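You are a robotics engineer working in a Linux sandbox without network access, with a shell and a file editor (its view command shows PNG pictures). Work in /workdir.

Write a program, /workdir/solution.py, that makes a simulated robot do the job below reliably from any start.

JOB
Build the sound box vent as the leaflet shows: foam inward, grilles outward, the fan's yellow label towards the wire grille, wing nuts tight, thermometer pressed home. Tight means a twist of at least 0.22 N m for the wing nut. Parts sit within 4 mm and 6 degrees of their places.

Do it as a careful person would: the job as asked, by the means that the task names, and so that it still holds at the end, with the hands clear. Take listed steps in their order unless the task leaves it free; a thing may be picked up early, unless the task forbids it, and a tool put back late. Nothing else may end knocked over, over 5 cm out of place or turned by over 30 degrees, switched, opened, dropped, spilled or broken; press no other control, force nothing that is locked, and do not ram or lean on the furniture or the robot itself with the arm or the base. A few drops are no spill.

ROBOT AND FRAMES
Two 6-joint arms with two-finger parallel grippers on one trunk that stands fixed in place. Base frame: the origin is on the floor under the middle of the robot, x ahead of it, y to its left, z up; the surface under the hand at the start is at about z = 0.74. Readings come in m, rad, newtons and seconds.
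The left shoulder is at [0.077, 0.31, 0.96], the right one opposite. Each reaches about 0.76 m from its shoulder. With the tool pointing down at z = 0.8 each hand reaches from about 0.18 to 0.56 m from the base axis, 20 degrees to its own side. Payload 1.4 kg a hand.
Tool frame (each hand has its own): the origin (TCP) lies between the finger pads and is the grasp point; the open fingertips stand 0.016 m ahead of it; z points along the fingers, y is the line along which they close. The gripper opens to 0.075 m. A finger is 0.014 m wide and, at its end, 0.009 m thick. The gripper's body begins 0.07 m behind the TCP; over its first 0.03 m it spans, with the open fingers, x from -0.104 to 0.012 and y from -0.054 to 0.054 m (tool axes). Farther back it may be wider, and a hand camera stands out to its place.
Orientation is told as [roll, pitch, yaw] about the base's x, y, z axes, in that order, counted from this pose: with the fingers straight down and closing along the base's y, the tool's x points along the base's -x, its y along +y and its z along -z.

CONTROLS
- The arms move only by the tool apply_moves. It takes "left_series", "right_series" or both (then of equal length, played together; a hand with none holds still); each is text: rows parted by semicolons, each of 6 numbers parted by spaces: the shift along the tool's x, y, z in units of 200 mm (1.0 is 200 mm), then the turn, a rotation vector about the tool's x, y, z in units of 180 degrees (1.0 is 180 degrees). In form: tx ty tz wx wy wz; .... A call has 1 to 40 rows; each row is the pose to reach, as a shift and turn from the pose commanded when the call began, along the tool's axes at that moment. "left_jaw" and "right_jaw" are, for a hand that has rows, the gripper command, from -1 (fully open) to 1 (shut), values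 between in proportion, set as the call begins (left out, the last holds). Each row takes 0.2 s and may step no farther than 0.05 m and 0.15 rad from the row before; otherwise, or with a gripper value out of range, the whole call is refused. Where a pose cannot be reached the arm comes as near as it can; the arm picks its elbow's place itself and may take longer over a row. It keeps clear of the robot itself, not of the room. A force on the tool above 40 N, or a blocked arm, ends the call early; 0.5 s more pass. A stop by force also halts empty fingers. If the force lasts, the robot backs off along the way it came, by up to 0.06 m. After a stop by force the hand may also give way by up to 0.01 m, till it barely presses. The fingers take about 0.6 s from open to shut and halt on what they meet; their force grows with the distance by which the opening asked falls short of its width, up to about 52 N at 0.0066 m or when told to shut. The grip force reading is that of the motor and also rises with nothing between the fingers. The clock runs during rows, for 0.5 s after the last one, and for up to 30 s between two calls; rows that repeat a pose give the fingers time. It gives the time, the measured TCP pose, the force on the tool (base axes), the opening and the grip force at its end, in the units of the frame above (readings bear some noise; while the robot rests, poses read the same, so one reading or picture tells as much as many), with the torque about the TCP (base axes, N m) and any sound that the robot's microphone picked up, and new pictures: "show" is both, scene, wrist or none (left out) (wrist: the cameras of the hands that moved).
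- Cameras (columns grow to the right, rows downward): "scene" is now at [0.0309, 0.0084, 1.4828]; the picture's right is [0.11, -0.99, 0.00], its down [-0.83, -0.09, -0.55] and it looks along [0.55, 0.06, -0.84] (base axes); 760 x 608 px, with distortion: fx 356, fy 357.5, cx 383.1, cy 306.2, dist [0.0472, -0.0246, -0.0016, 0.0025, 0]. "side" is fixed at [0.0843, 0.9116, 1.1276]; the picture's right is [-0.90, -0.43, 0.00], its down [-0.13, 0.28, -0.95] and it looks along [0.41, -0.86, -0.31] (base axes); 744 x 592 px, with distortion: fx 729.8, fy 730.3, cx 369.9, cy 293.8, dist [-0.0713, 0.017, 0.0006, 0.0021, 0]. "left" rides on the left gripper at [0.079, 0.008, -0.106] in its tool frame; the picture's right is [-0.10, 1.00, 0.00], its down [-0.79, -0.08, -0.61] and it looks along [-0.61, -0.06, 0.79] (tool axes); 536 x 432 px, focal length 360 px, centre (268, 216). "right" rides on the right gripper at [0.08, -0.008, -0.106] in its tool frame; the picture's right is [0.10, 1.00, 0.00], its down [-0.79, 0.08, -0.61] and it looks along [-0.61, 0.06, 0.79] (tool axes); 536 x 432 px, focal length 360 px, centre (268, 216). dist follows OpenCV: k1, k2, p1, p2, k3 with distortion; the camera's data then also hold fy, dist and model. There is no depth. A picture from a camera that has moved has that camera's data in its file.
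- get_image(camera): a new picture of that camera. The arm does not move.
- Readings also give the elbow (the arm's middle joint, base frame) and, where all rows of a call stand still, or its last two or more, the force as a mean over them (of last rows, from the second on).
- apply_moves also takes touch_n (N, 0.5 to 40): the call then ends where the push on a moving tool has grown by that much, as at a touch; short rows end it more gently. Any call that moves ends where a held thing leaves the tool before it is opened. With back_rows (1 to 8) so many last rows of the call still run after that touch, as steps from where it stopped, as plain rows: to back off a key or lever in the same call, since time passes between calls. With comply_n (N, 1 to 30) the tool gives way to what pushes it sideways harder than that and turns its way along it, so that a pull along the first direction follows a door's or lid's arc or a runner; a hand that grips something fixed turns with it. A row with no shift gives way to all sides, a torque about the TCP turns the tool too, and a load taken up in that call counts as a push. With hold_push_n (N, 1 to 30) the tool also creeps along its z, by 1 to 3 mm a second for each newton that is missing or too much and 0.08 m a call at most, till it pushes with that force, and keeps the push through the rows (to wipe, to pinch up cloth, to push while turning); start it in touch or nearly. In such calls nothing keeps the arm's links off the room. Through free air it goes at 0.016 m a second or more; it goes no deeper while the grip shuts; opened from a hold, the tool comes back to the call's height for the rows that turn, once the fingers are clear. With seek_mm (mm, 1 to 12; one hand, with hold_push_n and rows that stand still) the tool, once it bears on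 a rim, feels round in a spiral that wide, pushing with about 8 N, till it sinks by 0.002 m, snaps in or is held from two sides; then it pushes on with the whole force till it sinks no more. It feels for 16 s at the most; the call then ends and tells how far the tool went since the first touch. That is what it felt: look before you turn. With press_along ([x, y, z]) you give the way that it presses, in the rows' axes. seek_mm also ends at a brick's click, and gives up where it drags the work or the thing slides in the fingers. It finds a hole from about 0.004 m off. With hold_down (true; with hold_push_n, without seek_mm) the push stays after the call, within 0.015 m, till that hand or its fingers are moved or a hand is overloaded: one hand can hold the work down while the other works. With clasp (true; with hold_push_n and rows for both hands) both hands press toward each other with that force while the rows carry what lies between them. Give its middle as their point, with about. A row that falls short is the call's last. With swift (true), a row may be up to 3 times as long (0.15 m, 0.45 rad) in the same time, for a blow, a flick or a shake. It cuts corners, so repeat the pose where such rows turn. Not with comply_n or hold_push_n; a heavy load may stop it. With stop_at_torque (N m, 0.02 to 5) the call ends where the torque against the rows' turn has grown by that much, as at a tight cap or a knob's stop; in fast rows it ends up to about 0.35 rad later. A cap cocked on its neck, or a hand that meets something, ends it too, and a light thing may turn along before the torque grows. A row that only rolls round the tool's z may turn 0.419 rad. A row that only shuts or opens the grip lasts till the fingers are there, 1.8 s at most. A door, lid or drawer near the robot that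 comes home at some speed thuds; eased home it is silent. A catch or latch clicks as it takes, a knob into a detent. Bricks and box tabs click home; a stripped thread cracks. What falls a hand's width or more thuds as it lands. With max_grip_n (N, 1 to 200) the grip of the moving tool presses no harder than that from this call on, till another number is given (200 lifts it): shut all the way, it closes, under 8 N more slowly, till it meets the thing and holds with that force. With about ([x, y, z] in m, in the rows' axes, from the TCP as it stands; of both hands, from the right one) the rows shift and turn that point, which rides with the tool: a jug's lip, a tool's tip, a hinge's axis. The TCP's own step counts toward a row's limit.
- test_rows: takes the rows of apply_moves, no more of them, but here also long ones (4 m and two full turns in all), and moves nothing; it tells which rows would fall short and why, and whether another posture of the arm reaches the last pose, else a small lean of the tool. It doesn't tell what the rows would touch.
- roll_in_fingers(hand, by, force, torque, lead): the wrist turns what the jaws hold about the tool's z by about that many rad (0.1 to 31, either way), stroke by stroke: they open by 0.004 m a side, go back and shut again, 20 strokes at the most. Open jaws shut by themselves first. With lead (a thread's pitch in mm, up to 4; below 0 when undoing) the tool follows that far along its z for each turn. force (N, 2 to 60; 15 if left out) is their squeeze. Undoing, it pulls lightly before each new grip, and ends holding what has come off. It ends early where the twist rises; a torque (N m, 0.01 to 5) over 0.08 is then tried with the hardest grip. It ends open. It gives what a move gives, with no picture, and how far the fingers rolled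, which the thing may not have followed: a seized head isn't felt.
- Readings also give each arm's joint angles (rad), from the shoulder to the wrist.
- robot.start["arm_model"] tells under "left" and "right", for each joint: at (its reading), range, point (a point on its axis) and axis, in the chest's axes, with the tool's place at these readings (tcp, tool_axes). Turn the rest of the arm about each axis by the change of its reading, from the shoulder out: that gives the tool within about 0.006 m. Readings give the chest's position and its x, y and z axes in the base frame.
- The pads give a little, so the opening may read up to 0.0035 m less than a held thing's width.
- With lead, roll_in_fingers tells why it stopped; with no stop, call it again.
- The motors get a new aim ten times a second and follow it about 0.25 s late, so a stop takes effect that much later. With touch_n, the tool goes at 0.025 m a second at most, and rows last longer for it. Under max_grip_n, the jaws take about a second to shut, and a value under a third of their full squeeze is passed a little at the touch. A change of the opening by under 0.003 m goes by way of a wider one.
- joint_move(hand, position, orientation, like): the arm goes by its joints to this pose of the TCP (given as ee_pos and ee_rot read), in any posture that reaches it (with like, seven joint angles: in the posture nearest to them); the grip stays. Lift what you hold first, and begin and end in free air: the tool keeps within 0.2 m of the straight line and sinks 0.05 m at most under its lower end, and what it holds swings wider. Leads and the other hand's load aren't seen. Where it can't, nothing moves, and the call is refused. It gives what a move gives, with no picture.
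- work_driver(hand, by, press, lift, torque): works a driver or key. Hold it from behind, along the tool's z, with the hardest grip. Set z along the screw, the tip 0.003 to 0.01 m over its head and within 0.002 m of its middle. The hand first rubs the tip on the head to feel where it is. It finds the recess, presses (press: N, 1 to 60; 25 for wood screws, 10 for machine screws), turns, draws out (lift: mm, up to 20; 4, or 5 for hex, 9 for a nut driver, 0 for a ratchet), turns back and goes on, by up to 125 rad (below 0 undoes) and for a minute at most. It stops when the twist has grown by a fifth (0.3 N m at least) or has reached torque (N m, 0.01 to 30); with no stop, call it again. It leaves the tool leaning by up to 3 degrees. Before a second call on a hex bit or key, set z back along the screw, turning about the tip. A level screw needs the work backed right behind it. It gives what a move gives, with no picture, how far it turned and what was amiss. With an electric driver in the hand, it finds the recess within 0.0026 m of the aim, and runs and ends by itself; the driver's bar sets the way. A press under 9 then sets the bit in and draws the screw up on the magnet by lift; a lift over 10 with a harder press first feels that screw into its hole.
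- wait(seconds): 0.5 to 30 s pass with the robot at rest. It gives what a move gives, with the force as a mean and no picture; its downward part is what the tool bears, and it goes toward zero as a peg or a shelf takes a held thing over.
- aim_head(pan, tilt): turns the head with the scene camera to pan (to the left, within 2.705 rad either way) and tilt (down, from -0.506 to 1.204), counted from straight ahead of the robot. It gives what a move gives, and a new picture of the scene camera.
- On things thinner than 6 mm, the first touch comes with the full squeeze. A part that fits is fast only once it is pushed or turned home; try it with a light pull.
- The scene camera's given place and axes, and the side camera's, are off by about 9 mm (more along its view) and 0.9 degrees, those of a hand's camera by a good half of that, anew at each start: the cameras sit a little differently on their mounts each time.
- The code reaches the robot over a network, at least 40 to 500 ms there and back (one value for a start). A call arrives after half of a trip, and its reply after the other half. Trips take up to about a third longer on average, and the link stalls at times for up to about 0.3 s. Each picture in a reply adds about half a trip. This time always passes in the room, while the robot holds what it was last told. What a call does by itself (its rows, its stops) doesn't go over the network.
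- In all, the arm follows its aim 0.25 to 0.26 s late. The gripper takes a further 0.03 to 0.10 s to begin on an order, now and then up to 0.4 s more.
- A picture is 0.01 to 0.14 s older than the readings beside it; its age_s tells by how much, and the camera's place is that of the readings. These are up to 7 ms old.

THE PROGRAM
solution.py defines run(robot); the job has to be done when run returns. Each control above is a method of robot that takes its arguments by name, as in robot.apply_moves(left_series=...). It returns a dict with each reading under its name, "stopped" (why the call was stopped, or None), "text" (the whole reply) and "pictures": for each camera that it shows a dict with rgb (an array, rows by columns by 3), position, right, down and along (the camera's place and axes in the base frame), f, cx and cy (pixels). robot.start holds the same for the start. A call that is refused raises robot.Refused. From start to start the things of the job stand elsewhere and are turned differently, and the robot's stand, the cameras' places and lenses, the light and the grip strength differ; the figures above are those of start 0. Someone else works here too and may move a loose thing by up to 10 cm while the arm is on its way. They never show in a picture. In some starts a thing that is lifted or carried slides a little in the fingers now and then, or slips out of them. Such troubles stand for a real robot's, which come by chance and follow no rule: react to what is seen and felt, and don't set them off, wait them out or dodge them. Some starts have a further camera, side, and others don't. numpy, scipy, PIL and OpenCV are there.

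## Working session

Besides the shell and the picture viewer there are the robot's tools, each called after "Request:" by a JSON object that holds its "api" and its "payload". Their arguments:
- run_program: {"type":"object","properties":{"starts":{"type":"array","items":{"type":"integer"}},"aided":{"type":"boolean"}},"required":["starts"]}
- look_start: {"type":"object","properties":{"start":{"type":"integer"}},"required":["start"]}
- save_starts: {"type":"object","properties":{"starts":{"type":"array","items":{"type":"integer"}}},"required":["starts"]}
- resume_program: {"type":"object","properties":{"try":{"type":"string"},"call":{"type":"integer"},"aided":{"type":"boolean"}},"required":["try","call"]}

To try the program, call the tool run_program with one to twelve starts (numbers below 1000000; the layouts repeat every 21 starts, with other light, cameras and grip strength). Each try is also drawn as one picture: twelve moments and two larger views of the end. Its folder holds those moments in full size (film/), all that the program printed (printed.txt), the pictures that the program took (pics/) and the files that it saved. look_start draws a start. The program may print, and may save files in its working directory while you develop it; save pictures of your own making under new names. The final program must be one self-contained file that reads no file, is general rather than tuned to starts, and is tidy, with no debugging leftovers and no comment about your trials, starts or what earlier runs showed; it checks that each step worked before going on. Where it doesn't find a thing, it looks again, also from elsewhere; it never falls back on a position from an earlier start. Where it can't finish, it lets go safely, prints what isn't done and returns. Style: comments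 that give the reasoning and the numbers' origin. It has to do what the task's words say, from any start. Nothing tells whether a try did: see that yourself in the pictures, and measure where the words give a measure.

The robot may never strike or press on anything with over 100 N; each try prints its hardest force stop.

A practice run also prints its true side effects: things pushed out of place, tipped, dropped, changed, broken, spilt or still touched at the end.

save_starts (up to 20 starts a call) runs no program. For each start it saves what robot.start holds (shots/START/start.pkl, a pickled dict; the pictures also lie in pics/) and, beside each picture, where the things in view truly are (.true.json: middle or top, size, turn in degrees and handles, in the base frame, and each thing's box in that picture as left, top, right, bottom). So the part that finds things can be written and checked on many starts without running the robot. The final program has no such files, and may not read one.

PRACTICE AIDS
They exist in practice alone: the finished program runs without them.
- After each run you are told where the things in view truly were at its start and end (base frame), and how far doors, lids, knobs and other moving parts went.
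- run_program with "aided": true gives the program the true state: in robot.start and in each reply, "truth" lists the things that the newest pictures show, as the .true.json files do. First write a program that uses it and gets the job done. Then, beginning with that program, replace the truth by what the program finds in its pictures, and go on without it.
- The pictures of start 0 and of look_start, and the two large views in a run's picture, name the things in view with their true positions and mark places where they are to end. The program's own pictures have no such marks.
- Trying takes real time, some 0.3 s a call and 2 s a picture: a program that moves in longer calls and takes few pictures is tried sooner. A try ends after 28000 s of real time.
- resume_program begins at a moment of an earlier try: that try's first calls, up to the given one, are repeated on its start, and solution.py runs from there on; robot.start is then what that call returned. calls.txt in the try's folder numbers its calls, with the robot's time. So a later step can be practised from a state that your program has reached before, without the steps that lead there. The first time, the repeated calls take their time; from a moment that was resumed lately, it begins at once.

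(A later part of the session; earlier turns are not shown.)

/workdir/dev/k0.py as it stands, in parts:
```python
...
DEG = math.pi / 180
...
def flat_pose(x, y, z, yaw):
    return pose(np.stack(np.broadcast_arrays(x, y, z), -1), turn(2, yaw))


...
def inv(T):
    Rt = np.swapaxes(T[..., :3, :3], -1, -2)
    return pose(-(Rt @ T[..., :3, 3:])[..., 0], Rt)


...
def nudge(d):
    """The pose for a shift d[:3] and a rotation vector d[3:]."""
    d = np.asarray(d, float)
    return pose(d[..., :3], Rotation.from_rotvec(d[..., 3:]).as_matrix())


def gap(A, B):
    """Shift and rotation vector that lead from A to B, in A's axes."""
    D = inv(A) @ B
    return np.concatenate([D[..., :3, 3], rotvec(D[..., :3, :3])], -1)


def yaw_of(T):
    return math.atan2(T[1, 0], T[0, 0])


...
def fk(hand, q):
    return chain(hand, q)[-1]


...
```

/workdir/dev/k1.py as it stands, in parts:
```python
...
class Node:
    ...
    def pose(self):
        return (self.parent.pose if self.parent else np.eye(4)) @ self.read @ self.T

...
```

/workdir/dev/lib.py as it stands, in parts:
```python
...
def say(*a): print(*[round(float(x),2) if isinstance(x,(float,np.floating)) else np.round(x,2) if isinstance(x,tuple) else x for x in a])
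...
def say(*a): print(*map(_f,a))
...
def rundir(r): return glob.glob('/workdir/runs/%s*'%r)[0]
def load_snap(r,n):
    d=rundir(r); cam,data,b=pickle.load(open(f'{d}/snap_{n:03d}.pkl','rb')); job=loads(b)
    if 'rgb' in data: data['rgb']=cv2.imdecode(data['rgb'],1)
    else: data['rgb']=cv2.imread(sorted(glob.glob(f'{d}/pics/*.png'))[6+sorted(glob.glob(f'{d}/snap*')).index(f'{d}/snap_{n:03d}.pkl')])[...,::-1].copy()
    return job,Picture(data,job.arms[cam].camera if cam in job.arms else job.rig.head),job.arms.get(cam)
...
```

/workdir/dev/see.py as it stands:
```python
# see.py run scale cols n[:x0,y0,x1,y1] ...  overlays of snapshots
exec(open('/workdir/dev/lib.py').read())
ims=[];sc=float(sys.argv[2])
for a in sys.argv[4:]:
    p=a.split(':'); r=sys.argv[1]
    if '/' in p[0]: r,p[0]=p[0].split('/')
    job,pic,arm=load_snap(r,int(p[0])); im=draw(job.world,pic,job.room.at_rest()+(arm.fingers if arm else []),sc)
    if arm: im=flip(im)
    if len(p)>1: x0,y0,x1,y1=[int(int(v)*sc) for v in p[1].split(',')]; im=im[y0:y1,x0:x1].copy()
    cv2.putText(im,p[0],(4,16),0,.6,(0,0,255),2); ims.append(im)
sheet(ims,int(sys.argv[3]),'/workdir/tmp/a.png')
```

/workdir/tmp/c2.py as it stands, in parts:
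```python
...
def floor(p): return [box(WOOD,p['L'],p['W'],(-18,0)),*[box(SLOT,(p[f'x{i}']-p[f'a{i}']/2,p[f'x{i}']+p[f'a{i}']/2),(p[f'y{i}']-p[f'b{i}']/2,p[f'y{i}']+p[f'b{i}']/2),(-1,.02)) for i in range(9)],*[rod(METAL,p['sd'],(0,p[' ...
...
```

Request:
{"api": "run_program", "payload": {"starts": [49,45], "aided": true}}

```text
start 49: the program ran to its end; ended at 88 s after 28 calls; force stops 0; side effects: none; picture: runs/014_start49/film.png
truly, at the start (base frame, m): vent floor middle [0.495, -0.028, 0.807], turned -90.0 degrees; side wall middle [0.56, 0.347, 0.797], turned 0.0 degrees; side wall middle [0.56, 0.292, 0.797], turned 0.0 degrees; foam baffle middle [0.656, 0.424, 0.788], turned 8.0 degrees; foam baffle middle [0.435, 0.438, 0.788], turned 168.0 degrees; foam baffle middle [0.79, 0.237, 0.788], turned 150.0 degrees; louvre panel middle [0.442, 0.174, 0.797], turned 0.0 degrees; wire grille panel middle [0.678, 0.174, 0.797], turned 0.0 degrees; blue dust filter middle [0.56, 0.175, 0.797], turned 0.0 degrees; cooling fan middle [0.568, -0.385, 0.818], turned 11.0 degrees; vent lid middle [0.698, -0.046, 0.755], turned -86.0 degrees; rubber buffer middle [0.433, -0.265, 0.782], turned -95.0 degrees; rubber buffer middle [0.428, -0.32, 0.782], turned -95.0 degrees; rubber buffer middle [0.424, -0.374, 0.782], turned -95.0 degrees; rubber buffer middle [0.419, -0.429, 0.782], turned -95.0 degrees; wing nut middle [0.493, -0.27, 0.787], turned -5.0 degrees
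truly, at the end (base frame, m): vent floor middle [0.374, -0.027, 0.807], turned -91.0 degrees; side wall middle [0.56, 0.347, 0.797], turned 0.0 degrees; side wall middle [0.56, 0.292, 0.797], turned 0.0 degrees; foam baffle middle [0.656, 0.424, 0.788], turned 8.0 degrees; foam baffle middle [0.435, 0.438, 0.788], turned 168.0 degrees; foam baffle middle [0.79, 0.237, 0.788], turned 150.0 degrees; louvre panel middle [0.442, 0.174, 0.797], turned 0.0 degrees; wire grille panel middle [0.678, 0.174, 0.797], turned 0.0 degrees; blue dust filter middle [0.56, 0.175, 0.797], turned 0.0 degrees; cooling fan middle [0.568, -0.385, 0.818], turned 11.0 degrees; vent lid middle [0.698, -0.046, 0.755], turned -86.0 degrees; rubber buffer middle [0.433, -0.265, 0.782], turned -95.0 degrees; rubber buffer middle [0.428, -0.32, 0.782], turned -95.0 degrees; rubber buffer middle [0.424, -0.374, 0.782], turned -95.0 degrees; rubber buffer middle [0.419, -0.429, 0.782], turned -95.0 degrees; wing nut middle [0.493, -0.27, 0.787], turned -5.0 degrees

start 45: the program ran to its end; ended at 8 s after 4 calls; force stops 0; side effects: none; picture: runs/014_start45/film.png
truly, at the start (base frame, m): vent floor middle [0.385, 0.1, 0.807], turned -90.0 degrees; side wall middle [0.479, 0.474, 0.797], turned 0.0 degrees; side wall middle [0.479, 0.419, 0.797], turned 0.0 degrees; foam baffle middle [0.374, 0.359, 0.797], turned 0.0 degrees; foam baffle middle [0.479, 0.359, 0.797], turned 0.0 degrees; foam baffle middle [0.371, 0.603, 0.788], turned 18.0 degrees; louvre panel middle [0.361, 0.301, 0.797], turned 0.0 degrees; wire grille panel middle [0.597, 0.3, 0.797], turned 0.0 degrees; blue dust filter middle [0.479, 0.302, 0.797], turned 0.0 degrees; cooling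 fan middle [0.439, -0.204, 0.818], turned -77.0 degrees; vent lid middle [0.59, 0.1, 0.755], turned -90.0 degrees; rubber buffer middle [0.321, -0.121, 0.782], turned -90.0 degrees; rubber buffer middle [0.321, -0.176, 0.782], turned -90.0 degrees; rubber buffer middle [0.32, -0.231, 0.782], turned -90.0 degrees; rubber buffer middle [0.32, -0.286, 0.782], turned -90.0 degrees; wing nut middle [0.381, -0.121, 0.787], turned 0.0 degrees
truly, at the end (base frame, m): vent floor middle [0.385, 0.1, 0.807], turned -90.0 degrees; side wall middle [0.479, 0.474, 0.797], turned 0.0 degrees; side wall middle [0.479, 0.419, 0.797], turned 0.0 degrees; foam baffle middle [0.374, 0.359, 0.797], turned 0.0 degrees; foam baffle middle [0.479, 0.359, 0.797], turned 0.0 degrees; foam baffle middle [0.371, 0.603, 0.788], turned 18.0 degrees; louvre panel middle [0.361, 0.301, 0.797], turned 0.0 degrees; wire grille panel middle [0.597, 0.3, 0.797], turned 0.0 degrees; blue dust filter middle [0.479, 0.302, 0.797], turned 0.0 degrees; cooling fan middle [0.439, -0.204, 0.818], turned -77.0 degrees; vent lid middle [0.59, 0.1, 0.755], turned -90.0 degrees; rubber buffer middle [0.321, -0.121, 0.782], turned -90.0 degrees; rubber buffer middle [0.321, -0.176, 0.782], turned -90.0 degrees; rubber buffer middle [0.32, -0.231, 0.782], turned -90.0 degrees; rubber buffer middle [0.32, -0.286, 0.782], turned -90.0 degrees; wing nut middle [0.381, -0.121, 0.787], turned 0.0 degrees
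```

```bash
cd /workdir; for r in runs/014*; do ls -l --time-style=full-iso $r/state_000.pkl $r/log.pkl | cut -c30-; cut -c1-170 $r/out.txt | grep -v '^      @' | tail -n +11 | grep -v '^ *[~^]' | tail -70; done
```

```text
5 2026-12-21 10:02:49.005327799 +0000 runs/014_start45/log.pkl
0 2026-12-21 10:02:25.776211963 +0000 runs/014_start45/state_000.pkl
== step 1  call 4 cpu 16.12
Traceback (most recent call last):
  File "solution.py", line 1585, in run
    step()
  File "solution.py", line 1502, in calibrate
    self.view(arm, point, far)
  File "solution.py", line 1287, in view
    raise Trouble("no view")
<run_path>.Trouble: no view

01 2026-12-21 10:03:36.644079581 +0000 runs/014_start49/log.pkl
51 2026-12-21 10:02:26.088211974 +0000 runs/014_start49/state_000.pkl
== step 1  call 4 cpu 17.12
   glance right 0.36 0.81 [2.8 8.4 -5.6] [-1.8 3.4 -0.2]
   glance right 0.46 0.64 [0.6 1.2 -1.1] [-0.4 0.3 -0.1]
   glance left 0.30 0.75 [4.2 21.3 2.1] [-0.9 3.8 -0.3]
   loosened after 0.15
   glance left 0.48 0.67 [14.9 -3.3 3.2] [-1.7 -0.2 -0.3]
== step 2  call 13 cpu 23.86
  plan floor ((right [0.0 -74.0 9.0] [0.0 0.0 -1.0] 1)) 17.39 8
   glance right 0.37 0.70 [-2.3 2.1 3.2] [0.1 0.2 0.2]
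   confirm floor 1 0.70 89429.42 0.91 [-0.0 0.0 0.0] [-0.1 0.1 0.1]
   width 0.0224 0.0221 grip off [0.3 0.1 -0.6] [-0.1 -0.1 0.1]
   glance right 0.46 0.81 [-4.8 -0.3 1.3] [0.4 0.2 -0.1]
   confirm floor 1 0.82 70501.47 0.94 [0.0 0.0 0.0] [-0.1 0.1 -0.0]
   truth floor [374.0 -27.0 807.0] -91.00 0 belief off [8.5 5.9 -0.5]
== step 3 (baffle 2) call 28 cpu 26.90
Traceback (most recent call last):
  File "solution.py", line 1585, in run
    step()
  File "solution.py", line 1519, in panel
    self.bring(thing, self.seats(kind, k, kind in ("baffle", "filter")), self.wall_slots)
  File "solution.py", line 1457, in bring
    raise Trouble("no way to bring the " + thing.name)
<run_path>.Trouble: no way to bring the baffle
```

```bash
cd /workdir; export OMP_NUM_THREADS=1 OPENBLAS_NUM_THREADS=1; cat > tmp/d3.py <<'E'
exec(open('/workdir/dev/lib.py').read())
r=sys.argv[1]
for f in sorted(glob.glob(rundir(r)+'/snap*')):
    n=int(f[-7:-4]); job,pic,arm=load_snap(r,n)
    if arm is None: continue
    sd=np.sqrt(np.diag(job.world.cov))
    say(n,arm.name,'q',arm.q/DEG,'off',arm.offsets/DEG,'sd',np.array([sd[l.slots].max() for l in arm.links])/DEG,'play',gap(np.eye(4),arm.hand.T)*np.repeat([1e3,1/DEG],3),'cam',gap(np.eye(4),arm.camera.T)*np.repeat([1e3,1/DEG],3),'floor',job.floor.pose[:3,3]*1e3)
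E
python tmp/d3.py 014_start49; python dev/see.py 014_start49 1.2 2 11 13
```

```text
6 right q [22.4 52.5 36.8 84.3 15.1 -114.9] off [-0.9 -0.2 0.1 -2.5 2.4 0.5] sd [nan nan nan nan nan nan] play [-0.8 -1.4 0.3 -0.3 0.2 0.1] cam [-2.2 -1.7 11.4 -0.1 -0.1 -0.5] floor [504.8 -25.6 757.9]
8 right q [-23.0 46.5 57.1 82.2 21.0 -82.3] off [-1.0 -0.2 0.0 -2.7 2.7 0.4] sd [nan nan nan nan nan nan] play [0.3 0.4 -0.5 -0.2 0.1 -0.1] cam [-2.3 -2.0 11.6 -0.3 -0.1 -0.6] floor [505.0 -25.2 757.9]
11 left q [-37.7 49.5 40.5 80.8 0.8 3.9] off [2.3 0.9 -0.6 2.6 0.4 -1.9] sd [nan nan nan nan nan nan] play [-5.0 0.1 -1.0 -0.0 0.8 0.0] cam [-1.1 2.5 -9.6 0.3 -0.1 0.3] floor [501.8 -21.7 757.7]
13 left q [-4.8 54.1 35.0 78.8 -17.4 112.8] off [2.1 1.0 -0.6 2.7 0.4 -1.7] sd [nan nan nan nan nan nan] play [14.0 -3.9 2.6 -1.6 -0.2 -0.3] cam [-1.1 2.2 -9.6 0.2 -0.1 0.4] floor [501.3 -21.8 757.5]
16 right q [42.0 59.2 60.4 63.9 -2.6 48.7] off [-0.4 -0.2 0.4 -2.9 2.6 -0.0] sd [nan nan nan nan nan nan] play [-0.9 1.4 2.0 0.1 0.3 0.1] cam [-2.3 -2.0 11.4 -0.3 -0.1 -0.6] floor [502.5 -21.0 757.6]
28 right q [52.5 40.8 63.6 83.4 -15.7 69.8] off [-0.2 -0.2 0.4 -3.1 2.5 -0.1] sd [nan nan nan nan nan nan] play [-3.3 0.3 1.1 0.2 0.2 -0.1] cam [-2.3 -2.0 11.6 -0.2 -0.1 -0.6] floor [382.4 -21.1 757.7]/workdir/tmp/d3.py:6: RuntimeWarning: invalid value encountered in sqrt
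  sd=np.sqrt(np.diag(job.world.cov))
```

View /workdir/tmp/a.png

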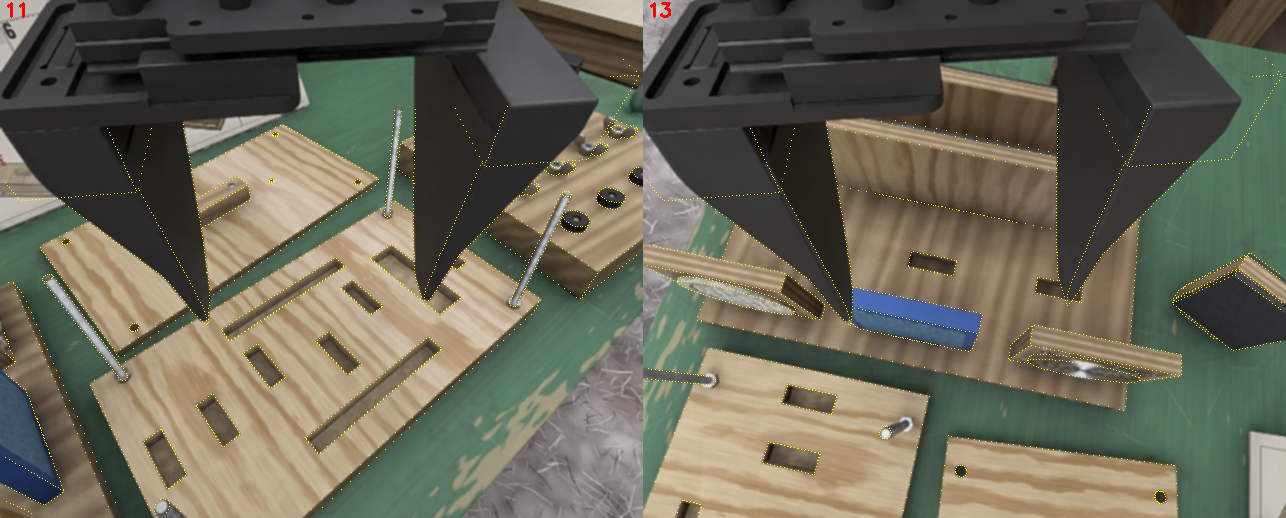

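```bash
cd /workdir; export OMP_NUM_THREADS=1 OPENBLAS_NUM_THREADS=1; sed -i "s/'sd',np.array.*DEG,'play'/'play'/; s/    sd=.*//" tmp/d3.py; cat dev/e6.py; python tmp/d3.py 010_start42 | cut -c1-200 | awk 'NR%2==0'
```

```text
def _tour(self):
    th = self.room.things
    for name, kinds in (("left", ["filter", "louvre", "grille", "wall", "baffle", "lid", "floor"]), ("right", ["buffer", "nut", "fan", "lid", "floor"])):
        arm = self.arms[name]
        for kind in kinds:
            for k in range(5 if kind in ("baffle", "fan") else 3):
                t = th[kind][k % len(th[kind])]
                try:
                    self.view(arm, carry(t.pose, t.shape.centre), {"buffer": .19, "nut": .19, "fan": .22}.get(kind, .26), 1.0)
                    arm.hand.loosen(2 * PLAY); self.glance(arm)
                except Trouble as e: say(kind, e)
Job.steps = lambda self: [self.survey, self.calibrate, lambda: _tour(self)]
8 right q [-1.0 48.7 44.3 82.6 -1.0 -6.0] off [-0.7 0.0 0.5 2.7 0.6 -0.3] play [-0.4 -0.1 -0.6 -0.1 -0.1 0.1] cam [-2.8 0.6 0.3 0.0 0.1 -0.4] floor [359.2 -13.6 757.9]
13 left q [-22.4 41.8 61.9 81.6 12.1 -47.0] off [0.6 0.2 0.3 1.7 -2.8 -0.1] play [0.5 0.7 -0.6 -0.0 -0.1 -0.1] cam [1.0 4.0 -2.9 -0.6 -0.1 0.1] floor [359.9 -15.3 757.8]
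17 left q [-10.8 36.0 60.5 84.1 -2.2 58.0] off [0.6 0.2 0.1 1.9 -2.8 -0.0] play [-0.3 -0.1 -1.4 0.0 -0.3 -0.3] cam [1.1 3.6 -2.8 -0.8 -0.1 0.1] floor [359.8 -15.4 757.9]
21 left q [-28.0 0.7 114.4 62.7 8.0 -87.4] off [0.6 0.2 0.2 1.8 -2.8 0.0] play [0.3 -1.8 -0.4 0.2 -0.1 -0.3] cam [1.1 3.5 -2.8 -0.8 -0.2 0.2] floor [359.8 -15.4 757.8]
25 left q [-25.3 4.4 115.1 59.3 4.0 -69.4] off [0.6 0.2 0.1 1.9 -2.8 0.0] play [-0.5 -0.3 -0.6 0.0 0.0 0.3] cam [1.1 3.4 -2.8 -0.9 -0.2 0.1] floor [359.9 -15.4 757.9]
29 left q [-10.3 24.8 88.3 44.7 -0.6 -7.6] off [0.7 0.2 0.1 1.9 -2.8 0.0] play [-1.7 1.4 -1.3 -0.2 -0.4 -0.7] cam [1.2 3.4 -2.8 -0.9 -0.2 0.2] floor [360.0 -15.5 757.9]
33 left q [3.8 16.6 101.7 47.0 -0.9 -22.2] off [0.7 0.2 0.1 1.9 -2.8 0.0] play [0.6 -0.6 -2.5 0.1 0.3 0.1] cam [1.2 3.3 -2.8 -0.9 -0.2 0.2] floor [360.0 -15.3 757.9]
37 left q [-3.3 28.4 76.2 76.5 7.2 -57.1] off [0.7 0.2 0.0 2.0 -2.8 0.0] play [-0.9 0.2 -2.6 -0.2 0.0 -0.1] cam [1.2 3.3 -2.8 -0.9 -0.2 0.2] floor [359.9 -15.4 758.0]
41 left q [2.5 47.0 56.6 47.4 -5.2 -15.6] off [0.7 0.2 0.0 2.0 -2.8 0.0] play [0.2 0.3 -1.8 -0.1 0.4 -0.0] cam [1.2 3.3 -2.8 -0.9 -0.2 0.2] floor [359.9 -15.3 758.0]
45 left q [26.8 23.7 83.1 65.6 5.8 30.8] off [0.7 0.2 -0.1 2.1 -2.8 0.1] play [-1.1 -0.4 -2.7 -0.2 -0.3 -0.2] cam [1.3 3.3 -2.8 -0.9 -0.2 0.2] floor [359.9 -15.6 758.0]
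49 left q [-34.9 49.4 51.7 55.8 7.9 14.9] off [0.6 0.3 -0.2 2.1 -2.8 0.1] play [2.5 -1.4 1.6 -0.1 0.4 0.3] cam [1.3 3.3 -2.8 -0.9 -0.2 0.2] floor [360.2 -15.9 758.0]
53 left q [-42.6 49.9 55.4 51.1 23.5 43.9] off [0.6 0.5 -0.4 2.3 -2.8 0.0] play [2.7 1.3 3.3 -0.1 0.4 0.4] cam [1.2 3.2 -2.9 -1.0 -0.2 0.2] floor [360.3 -16.0 758.0]
57 left q [-48.8 35.9 67.2 68.8 6.5 33.2] off [0.6 0.5 -0.3 2.2 -2.8 0.1] play [2.3 0.9 1.6 -0.2 0.3 -0.0] cam [1.3 3.2 -2.9 -1.0 -0.2 0.2] floor [360.0 -16.3 758.0]
62 right q [3.9 47.5 68.9 68.5 4.0 -26.2] off [-1.0 -0.1 0.6 2.8 0.5 -0.3] play [-2.4 1.3 -0.9 -0.1 -0.2 -0.2] cam [-2.9 0.6 0.4 0.0 0.1 -0.5] floor [359.6 -16.6 758.0]
66 right q [-12.6 44.9 66.7 69.6 3.0 -32.6] off [-1.1 0.0 0.4 3.1 0.7 -0.3] play [-0.2 0.9 -1.6 0.2 0.5 0.1] cam [-2.8 0.5 0.5 -0.0 0.1 -0.5] floor [359.3 -16.8 758.0]
70 right q [1.4 31.5 93.5 36.3 -0.3 0.1] off [-1.1 0.1 0.2 3.2 0.7 -0.3] play [-0.6 -0.9 0.9 -0.1 0.3 0.0] cam [-2.9 0.4 0.6 -0.1 0.1 -0.5] floor [359.2 -16.8 758.0]
74 right q [-17.7 56.9 38.8 73.9 15.1 -110.7] off [-1.1 0.1 0.2 3.3 0.7 -0.3] play [1.4 -1.3 0.2 0.2 0.1 0.1] cam [-2.9 0.3 0.5 -0.1 0.1 -0.5] floor [359.1 -16.8 758.0]
78 right q [-1.5 26.0 95.6 24.2 -11.1 -13.8] off [-1.1 0.4 -0.2 3.5 0.7 -0.3] play [0.0 -0.0 0.0 0.0 0.0 -0.0] cam [-2.9 0.3 0.3 -0.1 0.1 -0.5] floor [359.5 -16.5 758.0]
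82 right q [1.4 25.5 98.1 20.0 -17.1 -23.3] off [-1.1 0.4 -0.2 3.5 0.7 -0.3] play [0.0 0.6 0.3 -0.3 0.2 0.2] cam [-3.0 0.3 0.4 -0.1 0.1 -0.5] floor [359.4 -16.6 758.0]
86 right q [32.6 45.0 71.5 31.0 -7.1 -10.8] off [-1.1 0.4 -0.2 3.5 0.7 -0.3] play [1.7 -2.0 0.4 0.1 0.1 -0.0] cam [-3.0 0.2 0.2 -0.2 0.1 -0.5] floor [359.4 -16.4 758.0]
90 right q [44.9 24.8 88.7 52.9 2.1 13.5] off [-1.1 0.3 0.0 3.5 0.7 -0.4] play [3.1 0.6 1.6 0.1 0.6 -0.1] cam [-3.1 0.2 0.2 -0.2 0.2 -0.5] floor [359.2 -16.3 758.0]
94 right q [40.5 33.7 72.3 69.9 1.9 -88.5] off [-1.0 0.3 0.1 3.5 0.6 -0.4] play [-0.5 -1.6 2.0 0.1 -0.1 -0.1] cam [-3.1 0.2 0.3 -0.2 0.2 -0.5] floor [359.2 -16.3 758.0]
```

```bash
cd /workdir; export OMP_NUM_THREADS=1 OPENBLAS_NUM_THREADS=1; cat > tmp/d4.py <<'E'
exec(open('/workdir/dev/lib.py').read())
from scipy.optimize import least_squares
r='014_start49'
for name,ns in(('left',(11,13)),('right',(6,8,16,28))):
    D=[]
    for n in ns:
        job,pic,arm=load_snap(r,n)
        F=flat_pose(.495,-.028,.758,-90*DEG) if n<20 else flat_pose(.374,-.027,.758,-91*DEG)
        D.append((arm.q,F@inv(job.floor.pose)@arm.pose))
        say(n,'true - read',gap(fk(name,arm.q),D[-1][1])*np.repeat([1e3,1/DEG],3),'yaw',yaw_of(job.floor.pose)/DEG)
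    def res(p): return np.concatenate([gap(fk(name,q+p[:6])@nudge(p[6:]),T)/np.repeat([1.5e-3,.3*DEG],3) for q,T in D]+[p[:6]/(3*DEG),p[6:]/np.repeat([1e-3,.3*DEG],3)])
    p=least_squares(res,np.zeros(12)).x; say(name,p[:6]/DEG,p[6:]*np.repeat([1e3,1/DEG],3)); print((res(p)[:-12].reshape(-1,6)*np.repeat([1.5,.3],3)).round(1))
E
python tmp/d4.py; python dev/see.py 014_start49 1.2 2 6 8
```

```text
11 true - read [6.3 12.2 1.4 -0.9 3.8 -0.3] yaw -90.07
13 true - read [-5.5 3.3 4.6 -3.5 -1.9 -1.6] yaw -90.04
left [0.7 3.8 -6.3 6.0 0.3 -0.3] [1.2 1.3 -0.1 -0.3 0.0 -0.1]
[[-1.8  3.8 -0.1  0.1  0.3  0. ]
 [ 4.4 -0.9 -0.1 -0.4 -0.2 -0.1]]
6 true - read [0.3 -1.4 -6.4 -1.8 3.4 -0.4] yaw -90.18
8 true - read [-5.2 3.9 -8.3 -3.5 2.4 -0.9] yaw -90.22
16 true - read [-4.7 4.1 4.7 0.6 -3.5 0.6] yaw -89.93
28 true - read [-13.1 2.9 3.9 1.9 -3.0 1.4] yaw -90.54
right [-0.5 -3.1 5.7 -5.4 2.5 -0.0] [-3.7 0.2 -1.2 -0.0 0.2 -0.0]
[[-1.2 -5.  -0.3 -0.1 -0.2 -0.1]
 [-4.   2.5 -5.6 -0.3  0.1 -0.2]
 [ 2.1  2.3  4.2  0.1  0.1  0.1]
 [-5.1  0.6 -1.   0.3  0.1  0.2]]
```

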